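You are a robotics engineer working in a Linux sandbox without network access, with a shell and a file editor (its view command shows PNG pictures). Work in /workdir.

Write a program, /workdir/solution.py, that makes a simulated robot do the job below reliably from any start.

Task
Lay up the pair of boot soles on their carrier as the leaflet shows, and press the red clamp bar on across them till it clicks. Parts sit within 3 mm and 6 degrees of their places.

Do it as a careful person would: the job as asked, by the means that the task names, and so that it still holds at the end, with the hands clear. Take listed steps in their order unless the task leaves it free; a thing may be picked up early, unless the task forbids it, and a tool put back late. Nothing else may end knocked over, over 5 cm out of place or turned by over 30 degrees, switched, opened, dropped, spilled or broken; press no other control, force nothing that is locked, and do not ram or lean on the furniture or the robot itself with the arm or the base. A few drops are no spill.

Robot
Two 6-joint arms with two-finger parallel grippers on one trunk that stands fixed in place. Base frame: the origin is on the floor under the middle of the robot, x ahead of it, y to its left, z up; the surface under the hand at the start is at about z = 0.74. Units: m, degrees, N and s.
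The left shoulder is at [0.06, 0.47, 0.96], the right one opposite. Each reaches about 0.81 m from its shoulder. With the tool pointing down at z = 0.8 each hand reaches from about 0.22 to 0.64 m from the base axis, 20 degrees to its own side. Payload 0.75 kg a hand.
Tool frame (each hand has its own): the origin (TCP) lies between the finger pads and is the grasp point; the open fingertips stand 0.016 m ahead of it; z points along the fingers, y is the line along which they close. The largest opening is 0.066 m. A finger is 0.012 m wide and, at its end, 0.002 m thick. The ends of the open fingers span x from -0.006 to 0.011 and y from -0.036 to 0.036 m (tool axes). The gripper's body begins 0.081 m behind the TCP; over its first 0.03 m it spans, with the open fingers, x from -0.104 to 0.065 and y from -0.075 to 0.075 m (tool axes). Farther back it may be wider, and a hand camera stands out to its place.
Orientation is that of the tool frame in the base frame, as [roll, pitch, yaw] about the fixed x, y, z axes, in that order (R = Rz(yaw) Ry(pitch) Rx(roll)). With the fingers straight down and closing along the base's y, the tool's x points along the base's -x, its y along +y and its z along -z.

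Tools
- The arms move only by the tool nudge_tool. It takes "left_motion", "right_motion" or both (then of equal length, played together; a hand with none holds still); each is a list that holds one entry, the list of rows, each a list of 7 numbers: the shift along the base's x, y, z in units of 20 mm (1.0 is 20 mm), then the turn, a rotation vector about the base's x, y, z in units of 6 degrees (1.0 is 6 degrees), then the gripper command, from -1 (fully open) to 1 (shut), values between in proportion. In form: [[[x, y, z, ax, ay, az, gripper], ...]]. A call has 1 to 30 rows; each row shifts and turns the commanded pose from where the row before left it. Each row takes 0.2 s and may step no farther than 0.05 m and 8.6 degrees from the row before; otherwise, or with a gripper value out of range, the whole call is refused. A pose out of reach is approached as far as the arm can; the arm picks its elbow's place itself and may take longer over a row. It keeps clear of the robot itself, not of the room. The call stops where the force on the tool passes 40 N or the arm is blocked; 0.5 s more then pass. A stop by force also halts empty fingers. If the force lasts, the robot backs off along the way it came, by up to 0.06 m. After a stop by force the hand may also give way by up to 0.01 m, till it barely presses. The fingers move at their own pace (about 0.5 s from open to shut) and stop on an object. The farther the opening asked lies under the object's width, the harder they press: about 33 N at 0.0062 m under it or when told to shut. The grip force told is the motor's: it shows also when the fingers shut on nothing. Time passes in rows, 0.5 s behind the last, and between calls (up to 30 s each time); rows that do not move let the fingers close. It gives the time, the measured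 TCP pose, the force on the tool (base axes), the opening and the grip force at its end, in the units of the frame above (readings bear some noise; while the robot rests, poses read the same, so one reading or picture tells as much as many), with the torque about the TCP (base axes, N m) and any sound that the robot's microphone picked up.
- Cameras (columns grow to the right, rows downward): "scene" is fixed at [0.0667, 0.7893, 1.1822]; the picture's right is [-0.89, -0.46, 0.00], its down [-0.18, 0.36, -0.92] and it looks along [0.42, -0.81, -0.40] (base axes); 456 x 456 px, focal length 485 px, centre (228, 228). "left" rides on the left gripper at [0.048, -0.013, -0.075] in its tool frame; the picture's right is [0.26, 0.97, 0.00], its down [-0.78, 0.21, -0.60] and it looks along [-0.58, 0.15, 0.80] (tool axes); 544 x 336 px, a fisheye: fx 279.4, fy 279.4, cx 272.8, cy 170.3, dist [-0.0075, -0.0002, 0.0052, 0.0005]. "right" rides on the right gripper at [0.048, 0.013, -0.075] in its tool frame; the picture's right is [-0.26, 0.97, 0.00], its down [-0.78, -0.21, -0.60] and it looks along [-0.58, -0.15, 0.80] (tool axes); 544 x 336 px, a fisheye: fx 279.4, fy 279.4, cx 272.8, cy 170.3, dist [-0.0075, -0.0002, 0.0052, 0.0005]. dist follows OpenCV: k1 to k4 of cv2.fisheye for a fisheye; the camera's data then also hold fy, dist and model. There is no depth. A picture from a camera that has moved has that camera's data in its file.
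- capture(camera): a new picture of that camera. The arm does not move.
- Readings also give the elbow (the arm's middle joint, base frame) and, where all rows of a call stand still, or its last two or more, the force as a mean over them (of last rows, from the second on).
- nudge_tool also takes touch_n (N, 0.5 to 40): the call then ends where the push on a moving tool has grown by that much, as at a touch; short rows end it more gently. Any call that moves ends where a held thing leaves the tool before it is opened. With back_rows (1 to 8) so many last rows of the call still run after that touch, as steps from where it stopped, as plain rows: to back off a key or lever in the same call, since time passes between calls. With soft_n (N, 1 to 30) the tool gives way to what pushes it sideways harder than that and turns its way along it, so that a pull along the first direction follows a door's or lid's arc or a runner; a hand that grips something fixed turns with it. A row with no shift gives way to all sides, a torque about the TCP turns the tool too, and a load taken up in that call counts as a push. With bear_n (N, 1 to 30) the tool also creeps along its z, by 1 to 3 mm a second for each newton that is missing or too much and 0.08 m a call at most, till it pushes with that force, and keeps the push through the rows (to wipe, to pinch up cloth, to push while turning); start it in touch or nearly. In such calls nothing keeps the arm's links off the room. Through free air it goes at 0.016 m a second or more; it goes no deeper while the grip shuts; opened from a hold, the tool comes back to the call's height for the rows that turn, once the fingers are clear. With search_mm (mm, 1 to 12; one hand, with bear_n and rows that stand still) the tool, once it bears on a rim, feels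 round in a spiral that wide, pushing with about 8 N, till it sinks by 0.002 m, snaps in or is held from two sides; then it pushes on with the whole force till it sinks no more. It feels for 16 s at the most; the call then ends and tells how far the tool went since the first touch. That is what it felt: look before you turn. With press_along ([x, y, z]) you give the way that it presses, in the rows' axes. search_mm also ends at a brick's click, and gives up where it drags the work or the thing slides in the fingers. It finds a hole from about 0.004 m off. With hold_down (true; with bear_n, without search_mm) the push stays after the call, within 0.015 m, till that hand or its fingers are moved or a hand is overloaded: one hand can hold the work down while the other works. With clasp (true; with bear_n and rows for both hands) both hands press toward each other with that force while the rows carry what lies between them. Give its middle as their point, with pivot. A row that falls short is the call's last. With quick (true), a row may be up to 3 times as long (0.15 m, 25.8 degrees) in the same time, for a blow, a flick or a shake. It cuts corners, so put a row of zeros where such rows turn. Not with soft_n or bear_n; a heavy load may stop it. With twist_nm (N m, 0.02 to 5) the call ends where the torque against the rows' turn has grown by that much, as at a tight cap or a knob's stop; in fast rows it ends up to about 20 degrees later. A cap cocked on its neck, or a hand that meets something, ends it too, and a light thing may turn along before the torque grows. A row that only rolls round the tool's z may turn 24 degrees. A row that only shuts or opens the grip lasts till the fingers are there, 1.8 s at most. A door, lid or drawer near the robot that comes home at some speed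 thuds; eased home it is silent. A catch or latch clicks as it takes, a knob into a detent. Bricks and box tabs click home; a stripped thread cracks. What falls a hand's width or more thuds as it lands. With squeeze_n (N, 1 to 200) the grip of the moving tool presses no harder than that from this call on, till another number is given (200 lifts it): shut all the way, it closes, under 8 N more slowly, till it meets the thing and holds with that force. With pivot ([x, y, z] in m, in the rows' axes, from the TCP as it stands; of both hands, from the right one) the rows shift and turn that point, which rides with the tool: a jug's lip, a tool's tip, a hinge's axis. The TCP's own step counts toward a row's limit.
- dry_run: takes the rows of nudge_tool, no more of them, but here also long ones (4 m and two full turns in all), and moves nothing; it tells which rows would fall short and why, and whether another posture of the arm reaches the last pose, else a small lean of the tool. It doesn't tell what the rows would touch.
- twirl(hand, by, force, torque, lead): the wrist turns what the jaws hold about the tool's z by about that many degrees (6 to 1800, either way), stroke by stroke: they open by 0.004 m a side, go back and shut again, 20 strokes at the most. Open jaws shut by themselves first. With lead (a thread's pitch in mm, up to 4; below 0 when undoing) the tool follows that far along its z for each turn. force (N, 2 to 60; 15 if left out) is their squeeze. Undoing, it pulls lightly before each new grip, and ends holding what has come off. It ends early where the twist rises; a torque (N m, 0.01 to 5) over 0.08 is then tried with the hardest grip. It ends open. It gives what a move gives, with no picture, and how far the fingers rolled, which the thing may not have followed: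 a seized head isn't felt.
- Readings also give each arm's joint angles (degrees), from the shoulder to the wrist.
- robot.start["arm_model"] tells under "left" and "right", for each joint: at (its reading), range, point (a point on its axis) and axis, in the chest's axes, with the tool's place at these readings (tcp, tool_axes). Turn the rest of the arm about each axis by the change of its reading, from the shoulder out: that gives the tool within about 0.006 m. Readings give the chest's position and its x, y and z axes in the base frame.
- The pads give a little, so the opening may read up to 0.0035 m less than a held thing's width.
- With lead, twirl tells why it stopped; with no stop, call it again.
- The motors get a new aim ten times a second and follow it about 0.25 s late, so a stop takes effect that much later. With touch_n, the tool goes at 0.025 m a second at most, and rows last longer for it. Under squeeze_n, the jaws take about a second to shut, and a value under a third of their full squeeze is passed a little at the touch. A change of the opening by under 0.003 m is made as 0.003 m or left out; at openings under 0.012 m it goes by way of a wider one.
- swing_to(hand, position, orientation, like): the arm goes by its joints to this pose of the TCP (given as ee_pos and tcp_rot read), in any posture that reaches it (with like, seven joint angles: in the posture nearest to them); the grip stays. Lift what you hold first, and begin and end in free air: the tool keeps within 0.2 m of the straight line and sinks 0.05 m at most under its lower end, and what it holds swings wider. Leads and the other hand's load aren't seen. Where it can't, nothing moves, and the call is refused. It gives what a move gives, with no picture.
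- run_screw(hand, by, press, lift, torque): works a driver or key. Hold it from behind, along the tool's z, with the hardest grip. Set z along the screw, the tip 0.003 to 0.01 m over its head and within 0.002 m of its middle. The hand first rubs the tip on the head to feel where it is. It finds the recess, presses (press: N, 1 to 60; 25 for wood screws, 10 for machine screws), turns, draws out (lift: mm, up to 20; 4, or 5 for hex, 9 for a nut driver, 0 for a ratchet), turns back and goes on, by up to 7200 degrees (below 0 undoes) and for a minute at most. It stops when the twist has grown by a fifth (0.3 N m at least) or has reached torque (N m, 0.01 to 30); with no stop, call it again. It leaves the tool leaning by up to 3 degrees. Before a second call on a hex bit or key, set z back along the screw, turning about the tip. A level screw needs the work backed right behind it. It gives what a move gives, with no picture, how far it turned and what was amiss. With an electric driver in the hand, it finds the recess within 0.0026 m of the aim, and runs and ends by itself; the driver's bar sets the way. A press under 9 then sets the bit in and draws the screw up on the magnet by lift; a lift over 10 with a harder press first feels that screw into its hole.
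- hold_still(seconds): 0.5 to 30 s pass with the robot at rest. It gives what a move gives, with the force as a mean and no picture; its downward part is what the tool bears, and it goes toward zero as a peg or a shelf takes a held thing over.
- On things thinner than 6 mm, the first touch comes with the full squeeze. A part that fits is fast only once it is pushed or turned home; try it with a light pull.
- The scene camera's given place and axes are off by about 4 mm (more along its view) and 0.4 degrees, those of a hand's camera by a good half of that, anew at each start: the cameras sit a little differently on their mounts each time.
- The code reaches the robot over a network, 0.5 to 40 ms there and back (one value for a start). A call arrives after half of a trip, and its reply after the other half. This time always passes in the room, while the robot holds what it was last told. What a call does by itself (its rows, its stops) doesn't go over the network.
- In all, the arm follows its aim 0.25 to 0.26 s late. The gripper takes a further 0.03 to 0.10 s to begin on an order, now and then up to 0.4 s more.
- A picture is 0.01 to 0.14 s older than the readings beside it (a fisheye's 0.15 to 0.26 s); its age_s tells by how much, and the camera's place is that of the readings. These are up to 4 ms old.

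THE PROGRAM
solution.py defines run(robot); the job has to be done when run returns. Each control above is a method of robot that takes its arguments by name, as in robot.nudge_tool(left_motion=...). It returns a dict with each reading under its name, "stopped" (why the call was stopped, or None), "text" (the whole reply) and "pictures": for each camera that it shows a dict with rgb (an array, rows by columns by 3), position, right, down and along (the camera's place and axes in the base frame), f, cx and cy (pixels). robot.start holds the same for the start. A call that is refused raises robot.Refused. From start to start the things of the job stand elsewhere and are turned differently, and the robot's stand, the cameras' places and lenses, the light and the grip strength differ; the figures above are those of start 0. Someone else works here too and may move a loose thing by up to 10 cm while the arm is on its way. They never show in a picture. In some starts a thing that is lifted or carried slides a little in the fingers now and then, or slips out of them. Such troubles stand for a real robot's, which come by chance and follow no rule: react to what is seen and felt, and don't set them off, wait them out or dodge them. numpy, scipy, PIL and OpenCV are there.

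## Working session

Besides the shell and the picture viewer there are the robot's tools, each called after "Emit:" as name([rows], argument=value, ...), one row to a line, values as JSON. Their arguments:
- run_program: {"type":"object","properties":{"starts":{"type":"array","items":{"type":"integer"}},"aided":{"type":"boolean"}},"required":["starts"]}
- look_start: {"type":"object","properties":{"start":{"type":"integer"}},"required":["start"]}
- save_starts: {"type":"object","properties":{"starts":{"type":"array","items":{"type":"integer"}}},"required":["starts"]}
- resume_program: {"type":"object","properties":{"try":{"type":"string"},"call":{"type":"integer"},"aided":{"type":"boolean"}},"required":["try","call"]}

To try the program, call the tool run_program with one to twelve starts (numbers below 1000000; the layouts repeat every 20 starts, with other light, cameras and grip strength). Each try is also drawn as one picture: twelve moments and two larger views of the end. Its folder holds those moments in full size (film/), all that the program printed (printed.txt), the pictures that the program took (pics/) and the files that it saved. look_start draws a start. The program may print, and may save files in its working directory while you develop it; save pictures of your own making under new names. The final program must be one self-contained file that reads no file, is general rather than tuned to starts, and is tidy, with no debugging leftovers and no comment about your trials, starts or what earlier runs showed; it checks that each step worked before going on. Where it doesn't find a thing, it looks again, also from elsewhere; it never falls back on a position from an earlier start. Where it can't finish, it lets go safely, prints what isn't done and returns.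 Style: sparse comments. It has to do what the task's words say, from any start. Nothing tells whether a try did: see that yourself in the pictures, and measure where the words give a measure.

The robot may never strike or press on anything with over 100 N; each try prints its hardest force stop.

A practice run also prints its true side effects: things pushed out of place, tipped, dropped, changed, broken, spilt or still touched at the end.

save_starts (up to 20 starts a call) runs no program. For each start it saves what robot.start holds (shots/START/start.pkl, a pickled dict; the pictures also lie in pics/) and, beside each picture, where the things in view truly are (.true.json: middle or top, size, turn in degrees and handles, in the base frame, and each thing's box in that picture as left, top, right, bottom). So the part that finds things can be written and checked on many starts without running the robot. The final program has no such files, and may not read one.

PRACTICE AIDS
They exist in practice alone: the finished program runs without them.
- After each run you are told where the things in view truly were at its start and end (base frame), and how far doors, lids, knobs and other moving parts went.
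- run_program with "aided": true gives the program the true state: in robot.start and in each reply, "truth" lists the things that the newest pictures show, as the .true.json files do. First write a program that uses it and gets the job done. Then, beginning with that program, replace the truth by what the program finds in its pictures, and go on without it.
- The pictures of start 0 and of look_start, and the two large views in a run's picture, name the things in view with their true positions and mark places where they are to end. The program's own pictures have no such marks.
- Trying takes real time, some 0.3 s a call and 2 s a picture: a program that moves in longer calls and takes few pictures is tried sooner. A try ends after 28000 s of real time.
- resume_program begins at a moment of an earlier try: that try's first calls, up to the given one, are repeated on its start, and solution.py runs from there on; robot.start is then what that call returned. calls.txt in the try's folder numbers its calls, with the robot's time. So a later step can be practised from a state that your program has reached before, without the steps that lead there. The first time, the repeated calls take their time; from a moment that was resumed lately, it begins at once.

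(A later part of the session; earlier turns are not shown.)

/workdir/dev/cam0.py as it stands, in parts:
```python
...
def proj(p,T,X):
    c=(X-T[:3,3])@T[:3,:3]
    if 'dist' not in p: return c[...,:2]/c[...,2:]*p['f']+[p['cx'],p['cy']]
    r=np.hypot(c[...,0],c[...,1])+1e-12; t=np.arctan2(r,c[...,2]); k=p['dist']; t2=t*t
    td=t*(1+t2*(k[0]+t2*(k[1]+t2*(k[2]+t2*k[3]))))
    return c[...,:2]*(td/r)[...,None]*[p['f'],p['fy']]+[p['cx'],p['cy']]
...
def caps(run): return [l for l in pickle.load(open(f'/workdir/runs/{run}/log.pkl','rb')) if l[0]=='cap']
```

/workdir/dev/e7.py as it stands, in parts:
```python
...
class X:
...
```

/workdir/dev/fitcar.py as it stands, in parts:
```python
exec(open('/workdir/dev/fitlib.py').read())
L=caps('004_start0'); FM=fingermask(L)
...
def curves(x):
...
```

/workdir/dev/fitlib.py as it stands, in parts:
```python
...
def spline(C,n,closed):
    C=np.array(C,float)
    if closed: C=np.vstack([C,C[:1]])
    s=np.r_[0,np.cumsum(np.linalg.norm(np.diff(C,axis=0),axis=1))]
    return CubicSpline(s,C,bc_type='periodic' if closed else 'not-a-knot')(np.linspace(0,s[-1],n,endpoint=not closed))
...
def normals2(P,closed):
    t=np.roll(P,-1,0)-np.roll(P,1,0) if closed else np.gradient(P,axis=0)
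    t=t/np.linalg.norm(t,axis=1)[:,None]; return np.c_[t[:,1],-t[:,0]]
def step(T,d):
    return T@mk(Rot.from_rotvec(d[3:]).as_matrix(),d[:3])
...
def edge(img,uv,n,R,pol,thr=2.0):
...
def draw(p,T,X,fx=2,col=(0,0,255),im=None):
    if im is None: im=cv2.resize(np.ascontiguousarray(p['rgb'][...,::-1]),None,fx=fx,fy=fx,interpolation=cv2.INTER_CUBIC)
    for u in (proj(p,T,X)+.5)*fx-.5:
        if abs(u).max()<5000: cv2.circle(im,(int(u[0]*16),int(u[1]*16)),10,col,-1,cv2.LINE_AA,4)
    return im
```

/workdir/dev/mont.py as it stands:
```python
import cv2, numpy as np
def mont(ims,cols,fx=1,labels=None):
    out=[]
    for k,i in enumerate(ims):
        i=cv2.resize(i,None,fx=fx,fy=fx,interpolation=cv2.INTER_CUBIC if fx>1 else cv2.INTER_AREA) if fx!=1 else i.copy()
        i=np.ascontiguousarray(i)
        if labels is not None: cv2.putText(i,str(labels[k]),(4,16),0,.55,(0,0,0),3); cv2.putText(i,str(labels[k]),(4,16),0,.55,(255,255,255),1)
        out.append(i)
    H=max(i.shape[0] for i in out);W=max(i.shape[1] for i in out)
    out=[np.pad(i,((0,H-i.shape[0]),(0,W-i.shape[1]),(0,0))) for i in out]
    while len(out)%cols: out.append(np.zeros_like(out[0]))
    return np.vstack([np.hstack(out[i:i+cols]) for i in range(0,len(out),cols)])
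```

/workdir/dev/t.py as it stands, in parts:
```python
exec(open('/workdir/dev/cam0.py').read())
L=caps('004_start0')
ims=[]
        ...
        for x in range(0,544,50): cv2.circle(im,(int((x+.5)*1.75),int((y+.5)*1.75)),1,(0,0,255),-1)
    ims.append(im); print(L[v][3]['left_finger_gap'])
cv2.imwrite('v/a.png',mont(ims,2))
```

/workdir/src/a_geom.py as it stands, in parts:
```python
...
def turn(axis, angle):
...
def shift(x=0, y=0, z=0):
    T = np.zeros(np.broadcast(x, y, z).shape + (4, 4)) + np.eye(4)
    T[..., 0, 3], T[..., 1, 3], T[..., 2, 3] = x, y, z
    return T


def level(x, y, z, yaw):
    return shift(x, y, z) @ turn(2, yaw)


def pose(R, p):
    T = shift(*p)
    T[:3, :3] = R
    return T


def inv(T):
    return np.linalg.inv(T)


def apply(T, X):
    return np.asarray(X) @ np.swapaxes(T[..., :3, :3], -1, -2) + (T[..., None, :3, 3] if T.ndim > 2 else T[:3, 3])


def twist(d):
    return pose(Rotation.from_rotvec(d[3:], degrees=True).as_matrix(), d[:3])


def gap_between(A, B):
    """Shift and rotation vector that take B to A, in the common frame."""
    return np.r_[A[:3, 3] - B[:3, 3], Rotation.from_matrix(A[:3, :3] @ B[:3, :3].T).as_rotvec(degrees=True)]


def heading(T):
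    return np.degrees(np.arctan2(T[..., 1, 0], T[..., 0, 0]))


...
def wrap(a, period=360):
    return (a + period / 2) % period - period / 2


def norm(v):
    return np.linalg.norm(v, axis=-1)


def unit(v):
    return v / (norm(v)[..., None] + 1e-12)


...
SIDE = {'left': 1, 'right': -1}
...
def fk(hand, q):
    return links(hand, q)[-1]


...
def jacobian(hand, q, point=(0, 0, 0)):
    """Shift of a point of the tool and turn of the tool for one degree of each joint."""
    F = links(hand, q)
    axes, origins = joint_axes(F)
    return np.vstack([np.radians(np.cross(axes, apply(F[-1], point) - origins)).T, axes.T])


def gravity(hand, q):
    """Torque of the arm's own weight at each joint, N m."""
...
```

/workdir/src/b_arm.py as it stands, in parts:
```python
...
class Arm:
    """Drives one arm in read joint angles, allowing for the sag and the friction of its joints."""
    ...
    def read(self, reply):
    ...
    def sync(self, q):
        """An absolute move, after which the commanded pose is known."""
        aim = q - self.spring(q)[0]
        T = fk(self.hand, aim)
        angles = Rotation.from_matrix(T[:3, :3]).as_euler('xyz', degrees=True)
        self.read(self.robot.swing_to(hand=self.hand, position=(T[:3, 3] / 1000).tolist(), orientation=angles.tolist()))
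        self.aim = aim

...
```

View /workdir/v/a.png

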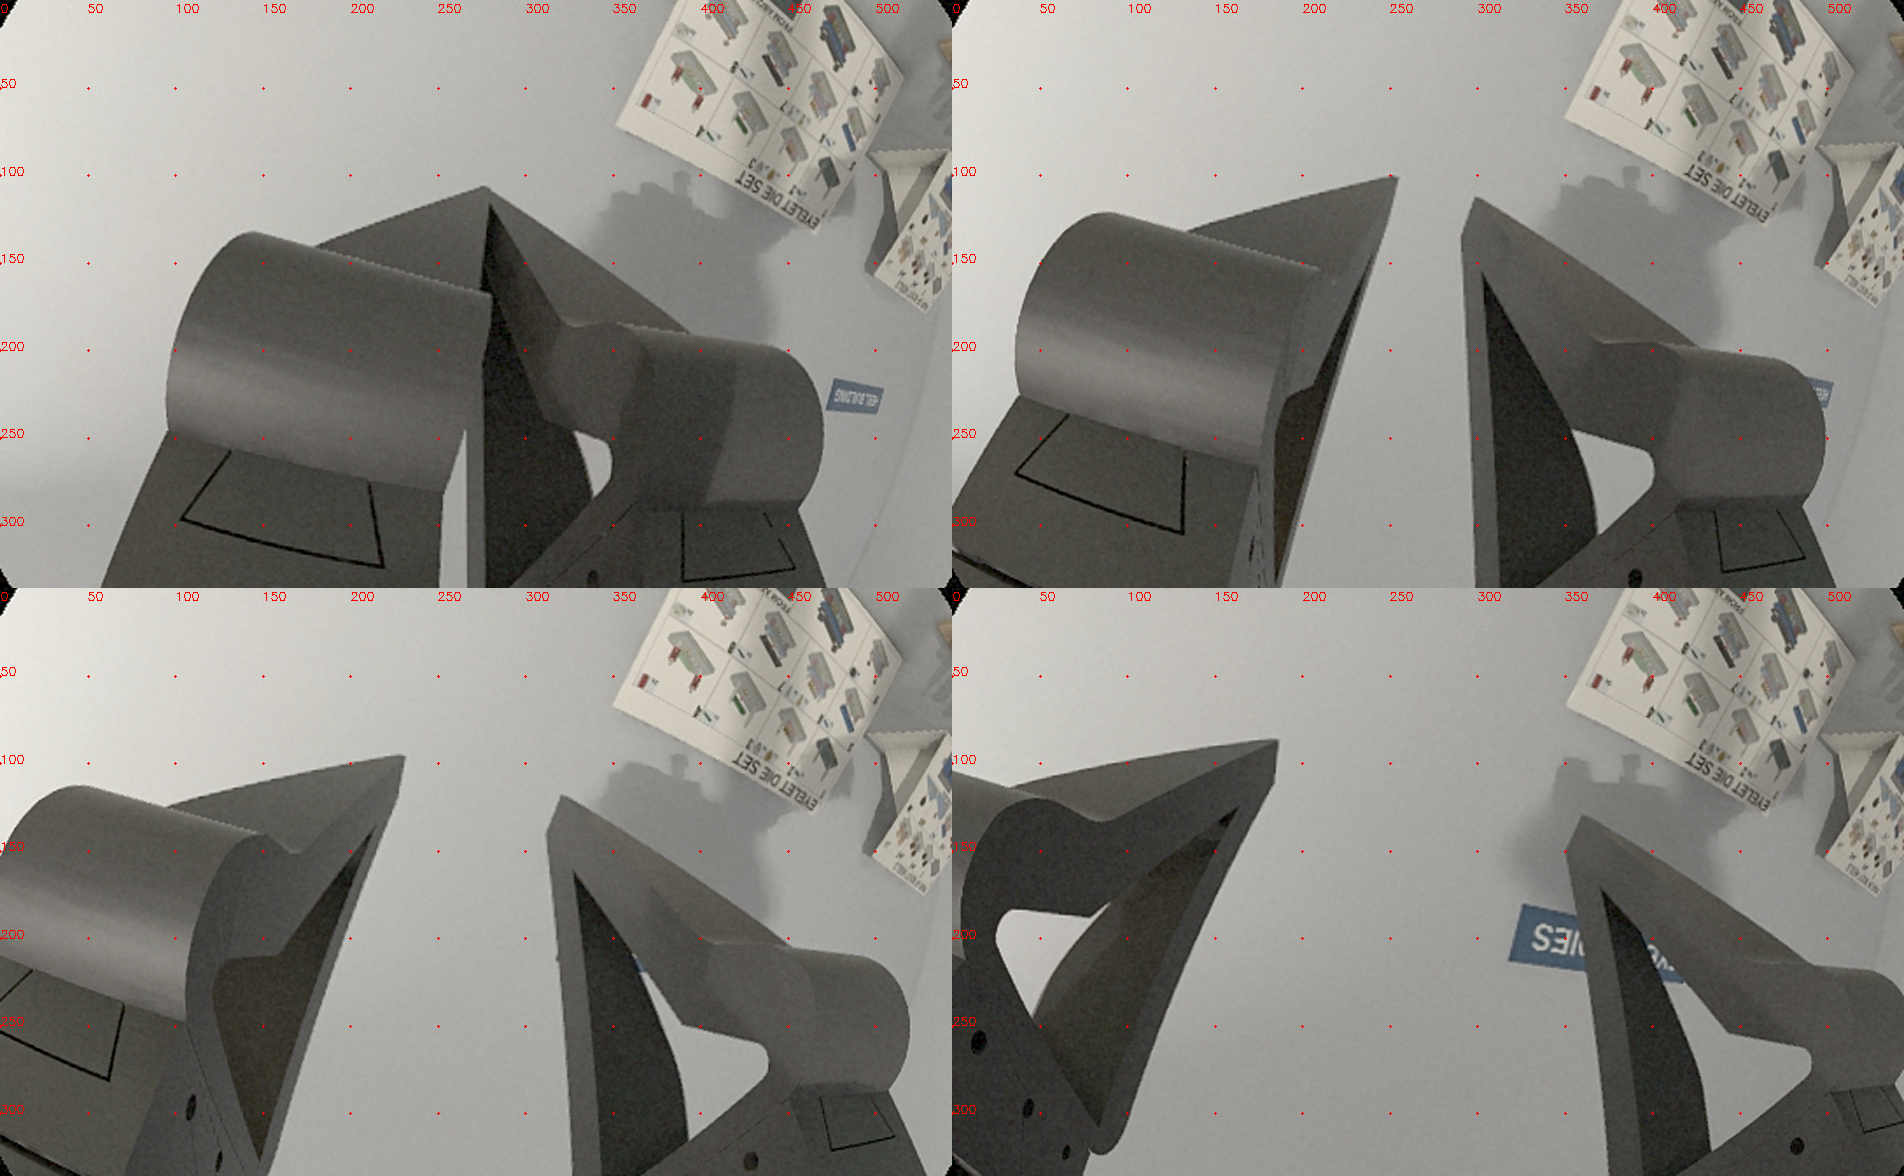

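```bash
cd /workdir; cat > dev/fitfinger.py <<'E'
exec(open('/workdir/dev/fitlib.py').read())
from scipy.optimize import least_squares
L=caps('004_start0')
def MOUNT(h):
    s=1 if h=='left' else -1
    return mk(Rz(-15*s)@Ry(-36.6)@Rz(90),[48,-12.8*s,-75])
M0=step(MOUNT('left'),np.r_[0.274, 1.435, 0.534, np.radians([-0.089, 0.055, 0.046])])
p=L[61][2]
def tri(obs):
    s=least_squares(lambda X:np.concatenate([proj(p,M0,np.array([X[0],sg*(X[1]+g/2),X[2]]))-((np.array(uv)/1.75)-.5) for sg,g,uv in obs]),[10,5,-20]); print(s.x.round(1),abs(s.fun).max().round(1))
print('A'); tri([(-1,16.1,(446,177)),(1,16.1,(524,197)),(-1,32.9,(404,167)),(1,32.9,(561,207)),(-1,66,(327,151)),(1,66,(631,227))])
print('B'); tri([(1,16.1,(510,238)),(-1,32.9,(398,207)),(1,32.9,(546,244)),(-1,66,(322,196)),(1,66,(614,262))])
print('boss outer top'); tri([(-1,0,(255,233)),(-1,16.1,(152,213)),(-1,32.9,(82,197)),(1,0,(775,347)),(1,16.1,(822,359)),(1,32.9,(862,369))])
print('boss inner top'); tri([(-1,0,(491,295)),(-1,16.1,(368,270)),(-1,32.9,(262,246)),(-1,66,(95,212))])
print('junction outer'); tri([(-1,0,(168,432)),(-1,16.1,(70,397)),(1,0,(797,505)),(1,16.1,(850,498)),(1,32.9,(888,498))])
print('junction inner'); tri([(-1,0,(443,491)),(-1,16.1,(308,465)),(-1,32.9,(186,432))])
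print('base corner'); tri([(-1,66,(152,565)),(-1,32.9,(262,600))])
views=[61,62,63,64,65,66]
def lines(z):
    A=np.array([z[0],z[1],z[2]]);B=np.array([z[3],z[11],z[4]]);C=np.array([z[5],z[6],-40.]);D=np.array([z[7],z[8],-60.]); A2=np.array([z[9],z[10],z[2]])
    t=np.linspace(0,1,30)[:,None]
    return [A2+(C-A2)*(.04+.62*t),B+(D-B)*(.04+.85*t),(A+(B-A)*(.25+.5*t))[::5]]
z=np.array([7,0,16,-4,16,14,30,-20,0,7,1.5,0.]); z0=z.copy()
def pts(z,sg,g): return [Q*[1,sg,1]+[0,sg*g/2,0] for Q in lines(z)]
import sys
z[5:9]=[16,24,-17,0]
for R in [25,15,10,6,4,3,2,2]:
    obs=[]
    for v in views:
        g=L[v][3]['left_finger_gap']*1000; img=L[v][2]['rgb'].astype(np.float32).mean(2)
        for sg in (1,-1):
            for k,Q in enumerate(pts(z,sg,g)):
                if k and g<12: continue
                uv=proj(p,M0,Q); t=np.gradient(uv,axis=0); t/=np.linalg.norm(t,axis=1)[:,None]; n=np.c_[t[:,1],-t[:,0]]*sg*[1,-1,-1][k]
                d,ok,_=edge(img,uv,n,R,np.ones(len(uv)),8); ok&=(uv[:,1]<325)
                obs.append((sg,g,k,ok,uv+n*d[:,None],n))
    f=lambda z:np.r_[np.concatenate([((proj(p,M0,pts(z,sg,g)[k])-uv)*n).sum(1)[ok] for sg,g,k,ok,uv,n in obs]),(z-z0)*np.array([.05,1,.05,.05,.05,.01,.01,.01,.01,.05,.05,1])]
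    s=least_squares(f,z,loss='cauchy',f_scale=R/4); z=s.x; print(R,len(s.fun),np.median(abs(s.fun)).round(2),z.round(2))
cv2.imwrite('v/a.png',mont([draw(L[v][2],M0,np.vstack([Q for sg in (1,-1) for Q in pts(z,sg,L[v][3]['left_finger_gap']*1000)]),1.4) for v in [61,63,64,66]],2))
E
python3 dev/fitfinger.py
```

```text
A
[ 7.7  0.6 18.2] 0.9
B
[-2.   0.4 17.8] 1.8
boss outer top
[ 25.8  25.4 -44. ] 6.0
boss inner top
[ 26.6   6.3 -46.8] 4.0
junction outer
[ 19.3  26.1 -58.9] 3.9
junction inner
[ 20.9   7.5 -59.9] 1.6
base corner
[-21.6   7.1 -57.7] 0.3
25 650 0.48 [  5.37   0.06  16.7   -2.98  18.66  19.45  26.47 -28.39   7.15   8.13   1.89   0.43]
15 646 0.44 [  6.83   0.14  17.    -2.6   17.9   19.62  26.32 -29.6    7.86   8.14   1.47   0.27]
10 641 0.44 [  6.95   0.21  17.35  -2.57  17.86  19.62  26.39 -29.71   7.9    8.04   1.39   0.27]
6 641 0.4 [  6.95   0.22  17.5   -2.5   17.73  19.48  26.83 -29.75   7.9    7.97   1.46   0.26]
4 641 0.36 [  7.     0.22  17.55  -2.49  17.67  19.45  26.97 -29.76   7.91   7.86   1.77   0.27]
3 640 0.34 [  7.09   0.22  17.57  -2.48  17.64  19.41  27.04 -29.79   7.92   7.8    1.96   0.26]
2 630 0.32 [  7.17   0.21  17.58  -2.48  17.6   19.32  27.31 -29.84   7.95   7.78   2.02   0.26]
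2 626 0.32 [  7.22   0.22  17.6   -2.48  17.6   19.31  27.35 -29.84   7.95   7.78   2.03   0.26]
```

```bash
cd /workdir; cat > dev/t.py <<'E'
__name__='x'
exec(open('/workdir/dev/fitcar.py').read())
from scipy.optimize import least_squares
from scipy.spatial import cKDTree
x,Ts=pickle.load(open('dev/car.pkl','rb')); p,C=curves(x); R=C['rim'][0]
D=spline(R,4000,True); tree=cKDTree(D); N=normals2(D,True)
for n in (28,34,40):
    k=np.abs(np.gradient(np.unwrap(np.arctan2(N[:,1],N[:,0])))); k=gaussian_filter1d(k,60,mode='wrap'); w=np.cumsum(k**.5+.01); idx=np.searchsorted(w,np.linspace(0,w[-1],n,endpoint=False))
    P0=D[idx]; N0=N[idx]
    def res(o):
        Q=spline(P0+N0*o[:,None],500,True); j=tree.query(Q)[1]; return ((Q-D[j])*N[j]).sum(1)
    s=least_squares(res,np.zeros(n)); print(n,abs(s.fun).max(),s.fun.std())
    if n==28: print([tuple(v) for v in (P0+N0*s.x[:,None]).round(1).tolist()])
print(R.min(0),R.max(0))
E
python3 dev/t.py
```

```text
28 0.5731723569131185 0.11223767253542566
[(-149.8, 74.5), (-146.6, 57.4), (-136.3, 43.7), (-119.9, 34.9), (-96.5, 31.8), (-60.4, 33.7), (-28.2, 38.4), (-8.7, 36.7), (13.4, 24.5), (39.8, 13.5), (67.1, 8.9), (95.3, 10.2), (118.0, 16.7), (134.9, 28.4), (145.6, 43.8), (148.9, 61.0), (144.1, 78.7), (132.2, 95.0), (113.7, 107.8), (88.0, 116.8), (59.7, 120.8), (27.6, 117.7), (-14.3, 112.6), (-53.8, 113.7), (-94.4, 116.3), (-118.5, 113.3), (-135.5, 104.9), (-146.1, 91.7)]
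34 0.1768235456966301 0.04303629393285557
40 0.06965985861668286 0.01995766182714574
[-149.8336    8.6918] [148.918  120.7924]
```

```bash
cd /workdir; sed -i 's/for n in (28,34,40)/for n in (38,)/; s/if n==28/if n==38/' dev/t.py; python3 dev/t.py; python3 - <<'E'
import json,numpy as np,glob
for k in range(20):
    T={}
    for c in ['scene','left','right']:
        d=json.load(open(f'shots/{k}/pics/000_{c}.true.json'))
        for t in (d if isinstance(d,list) else d.get('things',d)): T[(t['name'],tuple(t['centre']))]=t
    C=[t for t in T.values() if t['name']=='sole carrier'][0]['centre']
    print(k,[(t['name'],(np.array(t['centre'])*1000-[C[0]*1000,C[1]*1000,0]).round().astype(int).tolist(),t['yaw'],(np.array(t['size'])*1000).round().astype(int).tolist()) for t in T.values() if t['name'] not in ('sole carrier','heel counter','toe guard','heel cushion','nylon shank','forefoot pad','left insole','right insole','clamp bar','sole parts board')],[(t['name'][:5],t['tilt']) for t in T.values() if t['tilt']>1])
E
```

```text
38 0.1829442955148668 0.03862673051695022
[(-149.8, 74.5), (-148.2, 61.8), (-142.6, 50.4), (-133.4, 41.4), (-120.9, 35.3), (-104.8, 32.1), (-83.3, 31.9), (-54.0, 34.5), (-30.7, 38.2), (-15.5, 38.6), (-1.6, 33.2), (16.4, 23.0), (35.7, 14.6), (55.1, 10.1), (76.4, 8.7), (96.7, 10.4), (113.7, 14.9), (127.6, 22.2), (138.3, 32.1), (145.6, 43.8), (148.8, 56.4), (147.6, 69.4), (142.2, 82.4), (133.1, 94.1), (120.3, 104.1), (103.6, 112.1), (83.6, 117.8), (62.8, 120.7), (41.4, 119.7), (9.8, 114.9), (-18.0, 112.5), (-46.8, 113.2), (-80.6, 115.9), (-103.0, 116.0), (-119.5, 113.1), (-132.5, 107.1), (-142.0, 98.4), (-147.8, 87.4)]
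[-149.8336    8.6918] [148.918  120.7924]
0 [] []
1 [] [('toe g', 9), ('toe g', 16)]
2 [] [('heel ', 12), ('toe g', 7)]
3 [] []
4 [] [('heel ', 9), ('toe g', 8)]
5 [] [('heel ', 10), ('toe g', 18)]
6 [] []
7 [] [('toe g', 8)]
8 [] []
9 [] [('heel ', 9)]
10 [] [('heel ', 10)]
11 [] [('toe g', 8)]
12 [] [('heel ', 20), ('toe g', 7)]
13 [] []
14 [] []
15 [] [('toe g', 6)]
16 [] [('toe g', 8)]
17 [] []
18 [] [('heel ', 9)]
19 [] [('toe g', 7), ('clamp', 14)]
```

```bash
cd /workdir; cat > src/c_shapes.py <<'E'


# ---------------------------------------------------------------- shapes, each in its own frame with its underside at z = 0

TABLE, BOARD, SPACERS, PLATE, FLOOR, RIM, POST, PIN = 740.0, 749.0, 761.0, 750.5, 778.0, 782.0, 787.4, 798.3
SUNK = FLOOR - 6
SOLE = [(-149.8, 74.5), (-148.2, 61.8), (-142.6, 50.4), (-133.4, 41.4), (-120.9, 35.3), (-104.8, 32.1), (-83.3, 31.9), (-54.0, 34.5),
        (-30.7, 38.2), (-15.5, 38.6), (-1.6, 33.2), (16.4, 23.0), (35.7, 14.6), (55.1, 10.1), (76.4, 8.7), (96.7, 10.4), (113.7, 14.9),
        (127.6, 22.2), (138.3, 32.1), (145.6, 43.8), (148.8, 56.4), (147.6, 69.4), (142.2, 82.4), (133.1, 94.1), (120.3, 104.1),
        (103.6, 112.1), (83.6, 117.8), (62.8, 120.7), (41.4, 119.7), (9.8, 114.9), (-18.0, 112.5), (-46.8, 113.2), (-80.6, 115.9),
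        (-103.0, 116.0), (-119.5, 113.1), (-132.5, 107.1), (-142.0, 98.4), (-147.8, 87.4)]
HEEL_GROOVE = [(0, 33.67), (15.38, 33.81), (30.63, 31.9), (44.79, 26.1), (55.02, 14.85), (58.43, 0)]
TOE_GROOVE = [(0, 45.57), (15.28, 42.15), (29.88, 36.53), (42.66, 27.57), (51.91, 15.02), (55.82, 0)]
# x, y, z and yaw of each place in the left sole, in the carrier's frame; the right sole mirrors them
PLACES = {'heel cushion': (-104, 73.96, SUNK, 0), 'shank': (-22.06, 74.38, SUNK, -2.31), 'forefoot pad': (69.29, 64.26, SUNK, -7),
          'heel counter': (-83, 73.94, SUNK, 180), 'toe guard': (84.85, 62.44, SUNK, -6.49), 'insole': (0, 70, RIM, 0)}


def place(kind, side):
    if kind == 'clamp bar':
        return level(0, 0, POST, 90)
    x, y, z, yaw = PLACES[kind]
    return level(x, y * side, z, yaw * side)


def spline(points, count, closed=False, cut=0):
    P = np.vstack([points, points[:1]]) if closed else np.array(points, float)
    s = np.r_[0, np.cumsum(norm(np.diff(P, axis=0)))]
    P = CubicSpline(s, P, bc_type='periodic' if closed else 'not-a-knot')(np.linspace(0, s[-1], 600))
    s = np.r_[0, np.cumsum(norm(np.diff(P, axis=0)))]
    at = np.linspace(cut, s[-1] - cut, count, endpoint=not closed)
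    return np.stack([np.interp(at, s, c) for c in P.T], 1)


def horseshoe(half, count, cut=0):
    return spline(np.vstack([np.multiply(half, [1, -1]), half[-2::-1]]), count, cut=cut)


def circle(radius, count):
    a = np.linspace(0, 2 * np.pi, count, endpoint=False)
    return radius * np.c_[np.cos(a), np.sin(a)]


def trapezoid(length, rear, front, radius, count):
    V = np.array([(-length, -rear), (length, -front), (length, front), (-length, rear)]) / 2
    P = []
    for before, corner, after in zip(np.roll(V, 1, 0), V, np.roll(V, -1, 0)):
        u, v = unit(before - corner), unit(after - corner)
        half = np.arccos(u @ v) / 2
        a = np.arctan2(u[0], -u[1]) + np.linspace(0, np.pi - 2 * half, 12)
        P += list(corner + unit(u + v) * radius / np.sin(half) + radius * np.c_[np.cos(a), np.sin(a)])
    P = np.array(P + P[:1])
    s = np.r_[0, np.cumsum(norm(np.diff(P, axis=0)))]
    return np.stack([np.interp(np.linspace(0, s[-1], count, endpoint=False), s, c) for c in P.T], 1)


def tangents(P, closed=True):
    return unit(np.roll(P, -1, 0) - np.roll(P, 1, 0) if closed else np.gradient(P, axis=0, edge_order=2))


def normals(P, closed=True):
    return tangents(P, closed)[:, ::-1] * [1, -1]


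def lifted(P, z):
    return np.c_[P, np.broadcast_to(z, len(P))]


class Shape:
    """A plate, flat or bent: rings around its border, the way out of it there, and convex cells that fill it."""

    def __init__(self, rings, out, cells, inside, outside):
        self.rings, self.out, self.cells, self.inside, self.outside = rings, out, cells, inside, outside
        self.along = tangents(rings.mean(1))
        self.points = np.vstack([rings[::2, 0], rings[::2, -1]])
        self.centre = (self.points.min(0) + self.points.max(0)) / 2
        self.foot = self.points[self.points[:, 2] < 0.01]

    def edges(self, eye):
        side = unit(np.cross(self.along, self.rings.mean(1) - eye))
        side *= np.sign((side * self.out).sum(1))[:, None]
        outermost = np.einsum('nij,nj->ni', self.rings, side).argmax(1)
        return self.rings[np.arange(len(side)), outermost], self.along, side


def slab(outline, height, bevel, slices=1):
    n = normals(outline)
    rings = np.stack([lifted(outline - n * inset, z) for inset, z in ((bevel, 0), (0, bevel), (0, height - bevel), (bevel, height))], 1)
    cuts = np.linspace(outline[:, 0].min(), outline[:, 0].max(), slices + 1)
    slack = norm(outline[1] - outline[0])
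    cells = [rings[(outline[:, 0] > a - slack) & (outline[:, 0] < b + slack)].reshape(-1, 3) for a, b in zip(cuts, cuts[1:])]
    return Shape(rings, lifted(n, 0), cells, lifted(np.vstack([outline - n * 2.5, outline - n * 6]), height), lifted(outline + n * 6, height))


class Wall(Shape):
    def __init__(self, groove, offset, thickness, flare, cut, heights, bow):
        u = np.linspace(-1, 1, 49)
        curve = horseshoe(groove, len(u), cut)
        n = normals(curve, False)
        self.base = curve + n * (offset + thickness / 2 + bow[0] * u ** 2 + bow[1] * u ** 4)[:, None]
        self.normal, self.flare = n, flare
        self.height = CubicSpline(np.linspace(-1, 1, 9), np.r_[heights[::-1], heights[1:]])(u)

        def sheet(share, out=0):
            return lifted(self.base + n * (out + flare * self.height * share)[:, None], self.height * share)

        rise = np.linspace(0, 1, 9)[1:-1]
        faces = [np.vstack([sheet(0, d), [sheet(s, d)[-1] for s in rise], sheet(1, d)[::-1], [sheet(s, d)[0] for s in rise[::-1]]])
                 for d in (-thickness / 2, thickness / 2)]
        ends, up = lifted(tangents(curve, False), 0), np.tile([0, 0, 1], (len(u), 1))
        out = np.vstack([-up, [ends[-1]] * len(rise), up, [-ends[0]] * len(rise)])
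        corners = np.stack([sheet(s, d) for s in (0, 1) for d in (-thickness / 2, thickness / 2)], 1)
        cells = [corners[k:k + 3].reshape(-1, 3) for k in range(0, len(u) - 1, 2)]
        inside = np.vstack([sheet(s)[1:-1] for s in (0.15, 0.5, 0.85)])
        outside = np.vstack([sheet(0.15, 12), sheet(0.15, -12), sheet(0.85, 12), sheet(0.85, -12), sheet(1) + [0, 0, 10]])
        super().__init__(np.stack(faces, 1), out, cells, inside, outside)


def insole(side):
    sole = spline(SOLE, 200, True)
    outline = (sole - normals(sole) * 9.3 - [0, PLACES['insole'][1]]) * [1, side]
    return slab(outline[::side], 5, 0.3, 24)


SHAPES = {'heel cushion': slab(circle(19, 60), 10, 0.7), 'shank': slab(trapezoid(90, 18, 18, 6, 110), 10, 0.7),
          'forefoot pad': slab(trapezoid(52, 42, 60.2, 10.5, 96), 10, 0.7), 'clamp bar': slab(trapezoid(210, 24, 24, 1, 180), 14, 0.5),
          'heel counter': Wall(HEEL_GROOVE, 0.91, 2.33, 0.076, 2.35, [50.6, 48.6, 42.7, 34.6, 22.4], (-0.1, -0.34)),
          'toe guard': Wall(TOE_GROOVE, 0.9, 2.26, 0.049, 1.9, [33.5, 32.5, 29.6, 25.4, 17.8], (0, -0.25)),
          'left insole': insole(1), 'right insole': insole(-1)}


class Carrier:
    """The edges of both soles; each is lighter on its inner side."""
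    cells = ()

    def __init__(self):
        self.sole = spline(SOLE, 200, True)
        self.pockets = {'heel cushion': circle(19.5, 40), 'shank': trapezoid(91.13, 19.23, 19.23, 6.8, 70),
                        'forefoot pad': trapezoid(53.1, 43.1, 61.44, 11.05, 60)}
        curves = [(np.eye(4), lifted(self.sole, RIM), normals(self.sole), False)]
        curves += [(place(kind, 1), lifted(P, 6), -normals(P), False) for kind, P in self.pockets.items()]
        for kind, half in (('heel counter', HEEL_GROOVE), ('toe guard', TOE_GROOVE)):
            P = horseshoe(half, 50, 2)
            curves.append((place(kind, 1), lifted(P, 6), normals(P, False), True))
        both = lambda parts: np.vstack([np.vstack(parts) * [1, side, 1] for side in (1, -1)])
        self.points = both([apply(T, P) for T, P, _, _ in curves])
        self.out = both([lifted(n, 0) @ T[:3, :3].T for T, _, n, _ in curves])
        self.groove = np.tile(np.concatenate([[groove] * len(P) for _, P, _, groove in curves]), 2)
        self.centre = np.array([0, 0, FLOOR])
        self.inside = both([lifted(self.sole - normals(self.sole) * 14, RIM)])
        self.outside = both([lifted(self.sole + normals(self.sole) * 7, RIM)])

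    def edges(self, eye):
        sight = eye - self.points
        seen = ~self.groove | ((sight * self.out).sum(1) < 0.85 * sight[:, 2])
        return self.points[seen], np.cross([0, 0, 1], self.out[seen]), self.out[seen]


CARRIER = Carrier()
FINGERTIP = np.array([2.4, 0, 17.3])
# one finger in the tool's frame, y counted from its pad
WEDGE = np.array([(7.2, 0.2, 17.6), (7.8, 2, 17.6), (-2.5, 0.2, 17.6), (-3, 2, 17.6), (19.3, 27.4, -40), (21, 6.5, -47), (-29.8, 7.9, -60), (-24, 28, -60)])
BOSS = np.array([(x, y, z) for y in (6.3, 26.5) for x, z in [*(circle(9, 12) + [20.5, -51]), (22, -74), (-24, -74), (-24, -58)]])


def fingers(cell, opening):
    return [(cell + [0, opening / 2, 0]) * [1, side, 1] for side in (1, -1)]


class Fingers:
    """The straight edges of the open fingers."""
    cells = ()
    centre = FINGERTIP

    def __init__(self, opening):
        lines = [(WEDGE[a], WEDGE[b], np.linspace(lo, hi, n), out) for a, b, lo, hi, n, out in
                 ((1, 4, 0.04, 0.6, 24, (1, 0, 0)), (2, 6, 0.04, 0.75, 24, (0, -1, 0)), (0, 2, 0.25, 0.75, 6, (0, -1, 1)))]
        self.points = np.vstack(fingers(np.vstack([a + (b - a) * t[:, None] for a, b, t, _ in lines]), opening))
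        self.along = np.vstack(fingers(np.vstack([[unit(b - a)] * len(t) for a, b, t, _ in lines]), 0))
        self.out = np.vstack(fingers(np.vstack([[out] * len(t) for _, _, t, out in lines]), 0))

    def edges(self, eye):
        return self.points, self.along, self.out
E
cat > src/d_vision.py <<'E'


# ---------------------------------------------------------------- pictures


def mount(hand):
    s = SIDE[hand]
    return shift(47.7, -12.8 * s, -74.8) @ turn(2, -14.85 * s) @ turn(1, -36.64) @ turn(2, 90)


def ramp(value, zero, one):
    return np.clip((value - zero) / (one - zero), 0, 1)


def sample(image, uv):
    flat = np.clip(uv, -9, 9999).reshape(-1, 2).astype(np.float32)
    rows = np.resize(flat, (-(-len(flat) // 1024) or 1, 1024, 2))
    values = cv2.remap(image, rows, None, cv2.INTER_LINEAR, borderMode=cv2.BORDER_REPLICATE)
    return values.reshape(-1, *image.shape[2:])[:len(flat)].reshape(uv.shape[:-1] + image.shape[2:])


class View:
    """A hand camera's picture. Its pose, T, is the best estimate of the true one."""

    def __init__(self, picture, arm):
        self.hand, self.opening = arm.hand, arm.opening
        self.rgb = picture['rgb'].astype(np.float32)
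        self.focal, self.middle, self.dist = np.array([picture['f'], picture['fy']]), np.array([picture['cx'], picture['cy']]), picture['dist']
        axes = Rotation.from_matrix(np.array([picture['right'], picture['down'], picture['along']]).T).as_matrix()
        self.T = pose(axes, np.array(picture['position']) * 1000)
        self.q = arm.q + np.linalg.lstsq(jacobian(arm.hand, arm.q), gap_between(self.T @ inv(mount(arm.hand)), fk(arm.hand, arm.q)), rcond=None)[0]
        self.white = np.ones(3)
        self.frame = np.zeros(self.rgb.shape[:2], np.uint8)
        v, u = np.indices(self.frame.shape)
        self.frame[3:-3, 3:-3] = 1
        self.frame[np.hypot(u - self.middle[0], v - self.middle[1]) > 295] = 0
        self.free = self.frame
        self.likeness = {}

    def project(self, X, T=np.eye(4)):
        c = apply(inv(self.T) @ T, X)
        r = norm(c[..., :2]) + 1e-9
        a = np.minimum(np.arctan2(r, c[..., 2]), 1.6)
        return c[..., :2] * (a * np.polyval([*self.dist[::-1], 1], a * a) / r)[..., None] * self.focal + self.middle

    def paint(self, cells, T, grow=0, scale=1):
        mask = np.zeros(np.multiply(self.frame.shape, scale), np.uint8)
        for cell in cells:
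            uv = (self.project(cell, T) + 0.5) * scale - 0.5
            cv2.fillConvexPoly(mask, cv2.convexHull((uv * 16).astype(np.int32)), 1, 8, 4)
        return cv2.dilate(mask, cv2.getStructuringElement(cv2.MORPH_ELLIPSE, (2 * grow + 1,) * 2))

    def hide_fingers(self, tool):
        cells = [(c[:, None] + (c - c[:, None]) * np.array([0, 0.25, 0.5])[:, None, None, None]).reshape(-1, 3) for c in fingers(WEDGE, self.opening)]
        self.free = self.frame & ~self.paint(cells, tool, 3) & ~self.paint(fingers(BOSS, self.opening), tool, 5) & 1

    def colour(self, name):
        """How much each pixel looks like a thing of that colour, 0 to 1."""
        if name not in self.likeness:
            self.likeness[name] = likeness(cv2.GaussianBlur(self.rgb, (0, 0), 0.7) / self.white.astype(np.float32), name).astype(np.float32)
        return self.likeness[name]


def outline(view, shape, T, free):
    """The visible edge points of a shape, their pixels, and the outward normals there."""
    X, along, out = shape.edges(apply(inv(T), view.T[:3, 3]))
    uv = view.project(X, T)
    n = unit(view.project(X + along * 0.01, T) - uv)[:, ::-1] * [1, -1]
    spread = (n * (view.project(X + out * 0.01, T) - uv)).sum(1) * 100
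    n *= np.sign(spread)[:, None]
    seen = (sample(free, uv) > 0) & (abs(spread) > 0.4)
    if shape.cells:
        seen &= sample(view.paint(shape.cells, T, scale=2), (uv + n * 1.5) * 2 + 0.5) == 0
    return X[seen], uv[seen], n[seen]


def find_edges(view, colour, uv, n, reach):
    """Offset along each normal to the likeliest edge, and whether there is one."""
    s = np.arange(-reach - 2.5, reach + 2.6, 0.5)
    line = uv[:, None] + n[:, None] * s[:, None]
    slope = gaussian_filter1d(sample(view.rgb, line), 1.2, axis=1, order=1) * 2
    if colour in ('light', 'dark'):
        strength = slope.mean(2) * (1 if colour == 'dark' else -1)
        worth = 1
    else:
        strength = norm(slope) / 1.7
        like = sample(view.colour(colour), line)
        worth = 0.15 + np.clip(np.roll(like, 4, 1) - np.roll(like, -4, 1), 0, 1)
    peak = (strength > np.roll(strength, 1, 1)) & (strength >= np.roll(strength, -1, 1)) & (strength > 2.5) & (abs(s) <= reach)
    score = np.where(peak, worth * np.sqrt(abs(strength)) * np.exp(-1.5 * (s / reach) ** 2), 0)
    k = score.argmax(1).clip(1, len(s) - 2)
    a, b, c = (strength[np.arange(len(k)), k + d] for d in (-1, 0, 1))
    return s[k] + (0.25 * (a - c) / np.minimum(a - 2 * b + c, -1e-6)).clip(-0.5, 0.5), score.max(1) > 0


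class Fit:
    """Pose of a shape refined on its edges in some views. A prior is a pose and its spread in the axes of a frame."""

    def __init__(self, views, shape, colour, T, spread, prior=None, frame=None, free=None, reaches=(6, 5, 4, 3, 2, 2)):
        prior = T if prior is None else prior
        frame = pose(np.eye(3), apply(prior, shape.centre)) if frame is None else frame
        free = free or [view.free for view in views]
        stiffness = np.diag(1 / np.square(spread))
        self.T = T
        for reach in reaches:
            away = gap_between(inv(frame) @ self.T @ inv(prior) @ frame, np.eye(4))
            H, b, misses = stiffness.copy(), -stiffness @ away, []
            for view, mask in zip(views, free):
                X, uv, n = outline(view, shape, self.T, mask)
                if len(X) < 3:
                    continue
                offset, found = find_edges(view, colour, uv, n, reach)
                X = apply(inv(frame) @ self.T, X)
                G = np.stack([((view.project(X + d * 0.01, frame) - uv) * n).sum(1) * 100 for d in np.eye(3)], 1)
                J = np.hstack([G, np.radians(np.cross(X, G))])
                weight = found / (1 + (offset / (0.25 * reach)) ** 2) / (0.4 * reach) ** 2
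                H += J.T * weight @ J
                b += J.T * weight @ offset
                misses += list(np.where(found, abs(offset), 9))
            self.T = frame @ twist(np.linalg.solve(H, b)) @ inv(frame) @ self.T
        self.count = len(misses)
        self.share = np.sum(np.exp(-0.5 * np.square(np.divide(misses, 0.8 if len(views) == 1 else 1.3)))) / (self.count + 5)
        self.spread = np.sqrt(np.diag(inv(H)))


def lock(views, shape, colour, T, span, spread, frame=None, free=None, tries=3):
    """Search the poses within a span of T for the shape's contrast, and refine the best of them."""
    frame = pose(np.eye(3), apply(T, shape.centre)) if frame is None else frame
    free = free or [view.free for view in views]
    steps = [np.linspace(-s, s, 2 * int(min(np.ceil(s / 2), 6)) + 1) for s in span]
    d = np.stack(np.meshgrid(*steps), -1).reshape(-1, 6)
    guesses = frame @ shift(*d.T[:3]) @ turn(0, d[:, 3]) @ turn(1, d[:, 4]) @ turn(2, d[:, 5]) @ inv(frame) @ T
    score = np.zeros(len(d))
    for view, mask in zip(views, free):
        X, _, n = outline(view, shape, T, mask)
        pick = slice(None, None, len(X) // 120 + 1)
        like, uv = cv2.GaussianBlur(view.colour(colour), (0, 0), 1.5), view.project(X[pick], guesses)
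        score += (np.tanh(3 * (sample(like, uv - 3 * n[pick]) - sample(like, uv + 3 * n[pick]))) * sample(mask, uv)).sum(1)
    score -= 1e-3 * norm(d)
    fits = []
    for _ in range(tries):
        best = score.argmax()
        fits.append(Fit(views, shape, colour, guesses[best], spread, T, frame, free))
        score[abs(d - d[best]).max(1) < 3.1] = -np.inf
        if fits[-1].share > 0.8 or np.isinf(score).all():
            break
    return max(fits, key=lambda fit: fit.share)


def search(views, shape, colour, z, box, yaws, count=3, cell=2.5):
    """Level poses at height z, anywhere in a box of the table, at which all views show the shape's colour and none around it."""
    x, y = np.meshgrid(np.arange(box[0], box[1], cell), np.arange(box[2], box[3], cell), indexing='ij')
    points = np.vstack([shape.inside, shape.outside])
    weights = np.r_[np.full(len(shape.inside), 1 / len(shape.inside)), np.full(len(shape.outside), -1 / len(shape.outside))]
    floors = np.round((points[:, 2] - points[0, 2]) / 8) * 8 + points[0, 2]
    centre = shape.centre * [1, 1, 0]
    half = int(norm(points[:, :2] - centre[:2]).max() / cell) + 2
    scores = np.zeros((len(yaws),) + x.shape, np.float32)
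    for floor in np.unique(floors):
        uvs = [view.project(np.stack([x, y, np.full_like(x, z + floor)], -1)) for view in views]
        like = np.array([sample(view.colour(colour), uv) for view, uv in zip(views, uvs)])
        seen = np.array([sample(view.free, uv) for view, uv in zip(views, uvs)]) > 0
        layer = np.where(seen.any(0), (np.where(seen, like, 9).min(0) + (like * seen).sum(0) / np.maximum(seen.sum(0), 1)) / 2, 0.2)
        for score, yaw in zip(scores, yaws):
            kernel = np.zeros((2 * half + 1,) * 2, np.float32)
            i, j, _ = (np.round(apply(turn(2, yaw), points[floors == floor] - centre) / cell).astype(int) + half).T
            np.add.at(kernel, (i, j), weights[floors == floor])
            score += cv2.filter2D(layer.astype(np.float32), -1, kernel)
    found = []
    for _ in range(count):
        k, i, j = np.unravel_index(scores.argmax(), scores.shape)
        found.append((scores[k, i, j], level(x[i, j], y[i, j], z, yaws[k]) @ shift(*-centre)))
        scores[abs(wrap(np.array(yaws) - yaws[k])) < 35, max(i - 5, 0):i + 6, max(j - 5, 0):j + 6] = -9
    return found


# ---------------------------------------------------------------- where the arms and the carrier truly are


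class Calibration:
    """Kalman filter over each arm's joint offsets, flex and camera mount, and the carrier's x, y and yaw."""
    SPREAD = [2, 2, 2, 3, 3, 3] + [0.08, 0.15, 0.5, 1.0] + [0.2, 0.2, 0.2, 0.3, 0.3, 0.3]

    def __init__(self):
        self.x = np.zeros(2 * len(self.SPREAD) + 3)
        self.P = np.diag(np.square(self.SPREAD * 2 + [0, 0, 0]))
        self.mounts = {hand: mount(hand) for hand in SIDE}

    def block(self, hand):
        return np.arange(len(self.SPREAD)) + len(self.SPREAD) * (hand == 'right')

    def offsets(self, hand, q, x=None):
        own = (self.x if x is None else x)[self.block(hand)]
        return own[:6] + np.r_[0, own[6:10], 0] * (gravity(hand, q) - [0, 8, 4, 0, 0, 0])

    def tool(self, hand, q, x=None):
        return fk(hand, q + self.offsets(hand, q, x))

    def mount(self, hand, x=None):
        return shift(*FINGERTIP) @ twist((self.x if x is None else x)[self.block(hand)][10:]) @ shift(*-FINGERTIP) @ self.mounts[hand]

    def camera(self, view, x=None):
        return self.tool(view.hand, view.q, x) @ self.mount(view.hand, x)

    def reading(self, hand, q):
        """What the joints read when they truly stand at q."""
        return q - self.offsets(hand, q - self.offsets(hand, q))

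    def carrier(self, x=None):
        a, b, yaw = (self.x if x is None else x)[-3:]
        return level(a, b, 0, yaw)

    def loosen(self, mm, T=None):
        if T is not None:
            self.x[-3:] = T[0, 3], T[1, 3], heading(T)
        self.P[-3:, -3:] += np.diag([mm, mm, mm / 4]) ** 2

    def update(self, view, seen):
        """Take in where the camera was seen to be in the carrier's frame."""
        miss = lambda x: gap_between(seen, inv(self.carrier(x)) @ self.camera(view, x))
        x = self.x.copy()
        for _ in range(2):
            r = miss(x)
            H = np.zeros((6, len(x)))
            for k in [*self.block(view.hand), -3, -2, -1]:
                H[:, k] = (r - miss(x + np.eye(len(x))[k] * 1e-3)) * 1e3
            K = self.P @ H.T @ inv(H @ self.P @ H.T + np.diag([0.4] * 3 + [0.1] * 3) ** 2)
            x = self.x + K @ (r + H @ (x - self.x))
        self.x, self.P = x, self.P - K @ H @ self.P
        self.P = (self.P + self.P.T) / 2
E
cat > src/e_colour.py <<'E'


def likeness(rgb, name):
    r, g, b = np.moveaxis(np.log(rgb + 6), -1, 0)
    light = (r + g + b) / 3
    if name == 'light':
        return ramp(light, np.log(30), np.log(200))
    if name == 'dark':
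        return ramp(light, np.log(150), np.log(20))
    return 0 * light
E
cat > dev/lib.py <<'E'
import glob, pickle, json, sys, time
for f in sorted(glob.glob('/workdir/src/[a-y]_*.py')): exec(compile(open(f).read(),f,'exec'))
exec(open('/workdir/dev/mont.py').read())
np.set_printoptions(precision=2,suppress=True,linewidth=190)
TRACE=[]
class FakeRobot:
    def __init__(s,r): s.start=r
def oldviews(run):
    out=[]
    for l in pickle.load(open(f'/workdir/runs/{run}/log.pkl','rb')):
        if l[0]!='cap': continue
        if l[1]=='scene': out.append(None); continue
        v=View(l[2],Arm(FakeRobot(l[3]),l[1])); v.truth=l[4]; v.tag=l[5] if len(l)>5 else ''; out.append(v)
    return out
def canvas(v,fx=1.5,shade=True):
    im=v.rgb[...,::-1].copy()
    if shade: im[v.free==0]=im[v.free==0]*.7+[0,0,50]
    return cv2.resize(im.clip(0,255).astype(np.uint8),None,fx=fx,fy=fx,interpolation=cv2.INTER_CUBIC)
def dots(im,v,shape,T,col=(0,0,255),free=None):
    fx=im.shape[1]/544
    for u in (outline(v,shape,T,v.free if free is None else free)[1]+.5)*fx-.5: cv2.circle(im,(int(u[0]*16),int(u[1]*16)),9,col,-1,cv2.LINE_AA,4)
    return im
E
cat > dev/t.py <<'E'
exec(open('/workdir/dev/lib.py').read())
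V=oldviews('004_start0'); cal=Calibration(); ims=[]
for h,ids in (('left',list(range(0,19))),('right',list(range(39,45)))):
    vs=[V[k] for k in ids]
    for v in vs: v.T=mount(h)
    f=lock(vs[:4],Fingers(66),'dark',np.eye(4),[4,4,4,0,0,0],[3,3,3,.01,.01,.01],free=[v.frame for v in vs[:4]]); print(h,gap_between(f.T,np.eye(4)),f.share,f.spread)
    cal.mounts[h]=inv(f.T)@mount(h)
    for k in ids:
        v=V[k]; v.T=cal.camera(v); v.hide_fingers(cal.tool(h,v.q)); t=time.time()
        if k in (0,39):
            c=search([v],CARRIER,'light',0,(300,750,-250,250),np.arange(-12,13,3),2); print([(s,T[:2,3],heading(T)) for s,T in c],time.time()-t)
            f=lock([v],CARRIER,'light',c[0][1],[4,4,0,6,6,0],[20,20,20,5,5,5],tries=6)
            if k==0: cal.loosen(40,f.T)
        else: f=lock([v],CARRIER,'light',cal.carrier(),[10,10,0,0,0,2],[10,10,5,3,3,3])
        seen=inv(f.T)@v.T; e=gap_between(seen,inv(cal.carrier())@v.T)
        if f.share>.6: cal.update(v,seen)
        print(k,f.count,round(f.share,2),e,round(time.time()-t,2))
        if k in (0,6,14,39,41,44): ims.append(dots(canvas(v,1.2),v,CARRIER,f.T))
print(cal.x[:16],cal.x[16:32],cal.x[-3:]); cv2.imwrite('v/a.png',mont(ims,3))
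E
python3 dev/t.py
```

```text
left [ 1.33 -1.13  0.06 -0.    0.    0.01] 0.8859267028824395 [0.03 0.02 0.09 0.01 0.01 0.01]
[(np.float32(0.4152069), array([490., -10.]), np.float64(-3.0000000000000004)), (np.float32(0.3799084), array([475., -10.]), np.float64(0.0))] 0.028254985809326172
0 728 0.97 [ 22.95 -22.66   3.21   1.23   1.25   0.01] 0.06
1 705 0.97 [ 0.15 -0.24  0.37  0.13  0.22  0.01] 0.03
2 638 0.97 [-0.15 -0.38 -0.11 -0.09 -0.18  0.08] 0.03
3 689 0.96 [-0.64  0.06 -0.15  0.07  0.03 -0.03] 0.03
4 553 0.97 [-0.58  0.22 -0.28  0.    0.07 -0.04] 0.03
5 327 0.95 [-0.63 -0.06  0.09  0.   -0.16 -0.2 ] 0.02
6 536 0.97 [-0.02 -0.14 -0.29 -0.22 -0.1  -0.01] 0.03
7 427 0.97 [ 0.01 -0.29 -0.35 -0.07  0.2  -0.04] 0.02
8 407 0.96 [-0.58  0.1  -0.12  0.09 -0.09 -0.06] 0.02
9 598 0.96 [ 0.2   0.33 -0.16 -0.01  0.04 -0.08] 0.03
10 504 0.97 [-0.46  0.28 -0.42  0.02 -0.01 -0.02] 0.02
11 398 0.96 [-0.28 -0.05 -0.08 -0.04 -0.03  0.08] 0.02
12 387 0.96 [-0.48 -0.97 -0.1   0.04 -0.11 -0.11] 0.02
13 440 0.96 [-0.5  -0.15 -0.26 -0.06 -0.01  0.01] 0.02
14 495 0.96 [-0.5   0.14 -0.71 -0.17  0.04  0.04] 0.02
15 364 0.96 [-0.63 -0.09  0.01  0.04 -0.02 -0.01] 0.02
16 299 0.96 [-1.03 -0.27 -0.02  0.12  0.18 -0.07] 0.02
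17 227 0.95 [-0.49  0.06 -0.39 -0.07 -0.18 -0.01] 0.02
18 517 0.97 [ 0.57  0.02  0.38  0.13  0.06 -0.01] 0.03
right [ 1.63  2.56  0.41  0.    0.   -0.  ] 0.9017382952185949 [0.03 0.02 0.09 0.01 0.01 0.01]
[(np.float32(0.2867258), array([467.5,  -5. ]), np.float64(-3.0000000000000004)), (np.float32(0.25690088), array([452.5,   0. ]), np.float64(-6.000000000000001))] 0.024018526077270508
39 697 0.97 [18.18 14.74 -1.13 -1.83 -3.31  5.67] 0.06
40 702 0.97 [-0.2   0.04  0.52 -0.12 -0.13 -0.04] 0.03
41 675 0.97 [ 0.29  2.03  1.59 -0.21 -0.1  -0.  ] 0.03
42 417 0.97 [-0.82 -0.05 -0.44 -0.14 -0.1   0.04] 0.03
43 325 0.94 [-1.44 -0.39 -0.62 -0.17 -0.14  0.04] 0.02
44 289 0.92 [-0.24  0.12 -0.1  -0.05 -0.11  0.18] 0.02
[ 0.28 -0.4   0.41 -0.2   1.68 -0.33 -0.   -0.08 -0.32  0.41  0.2   0.07 -0.29 -0.14 -0.04 -0.  ] [ 2.01  0.06 -0.01 -3.61 -0.79 -1.33 -0.03 -0.18  0.31  0.11  0.03  0.11 -0.12  0.05 -0.19 -0.03] [483.59   3.11   0.52]
```

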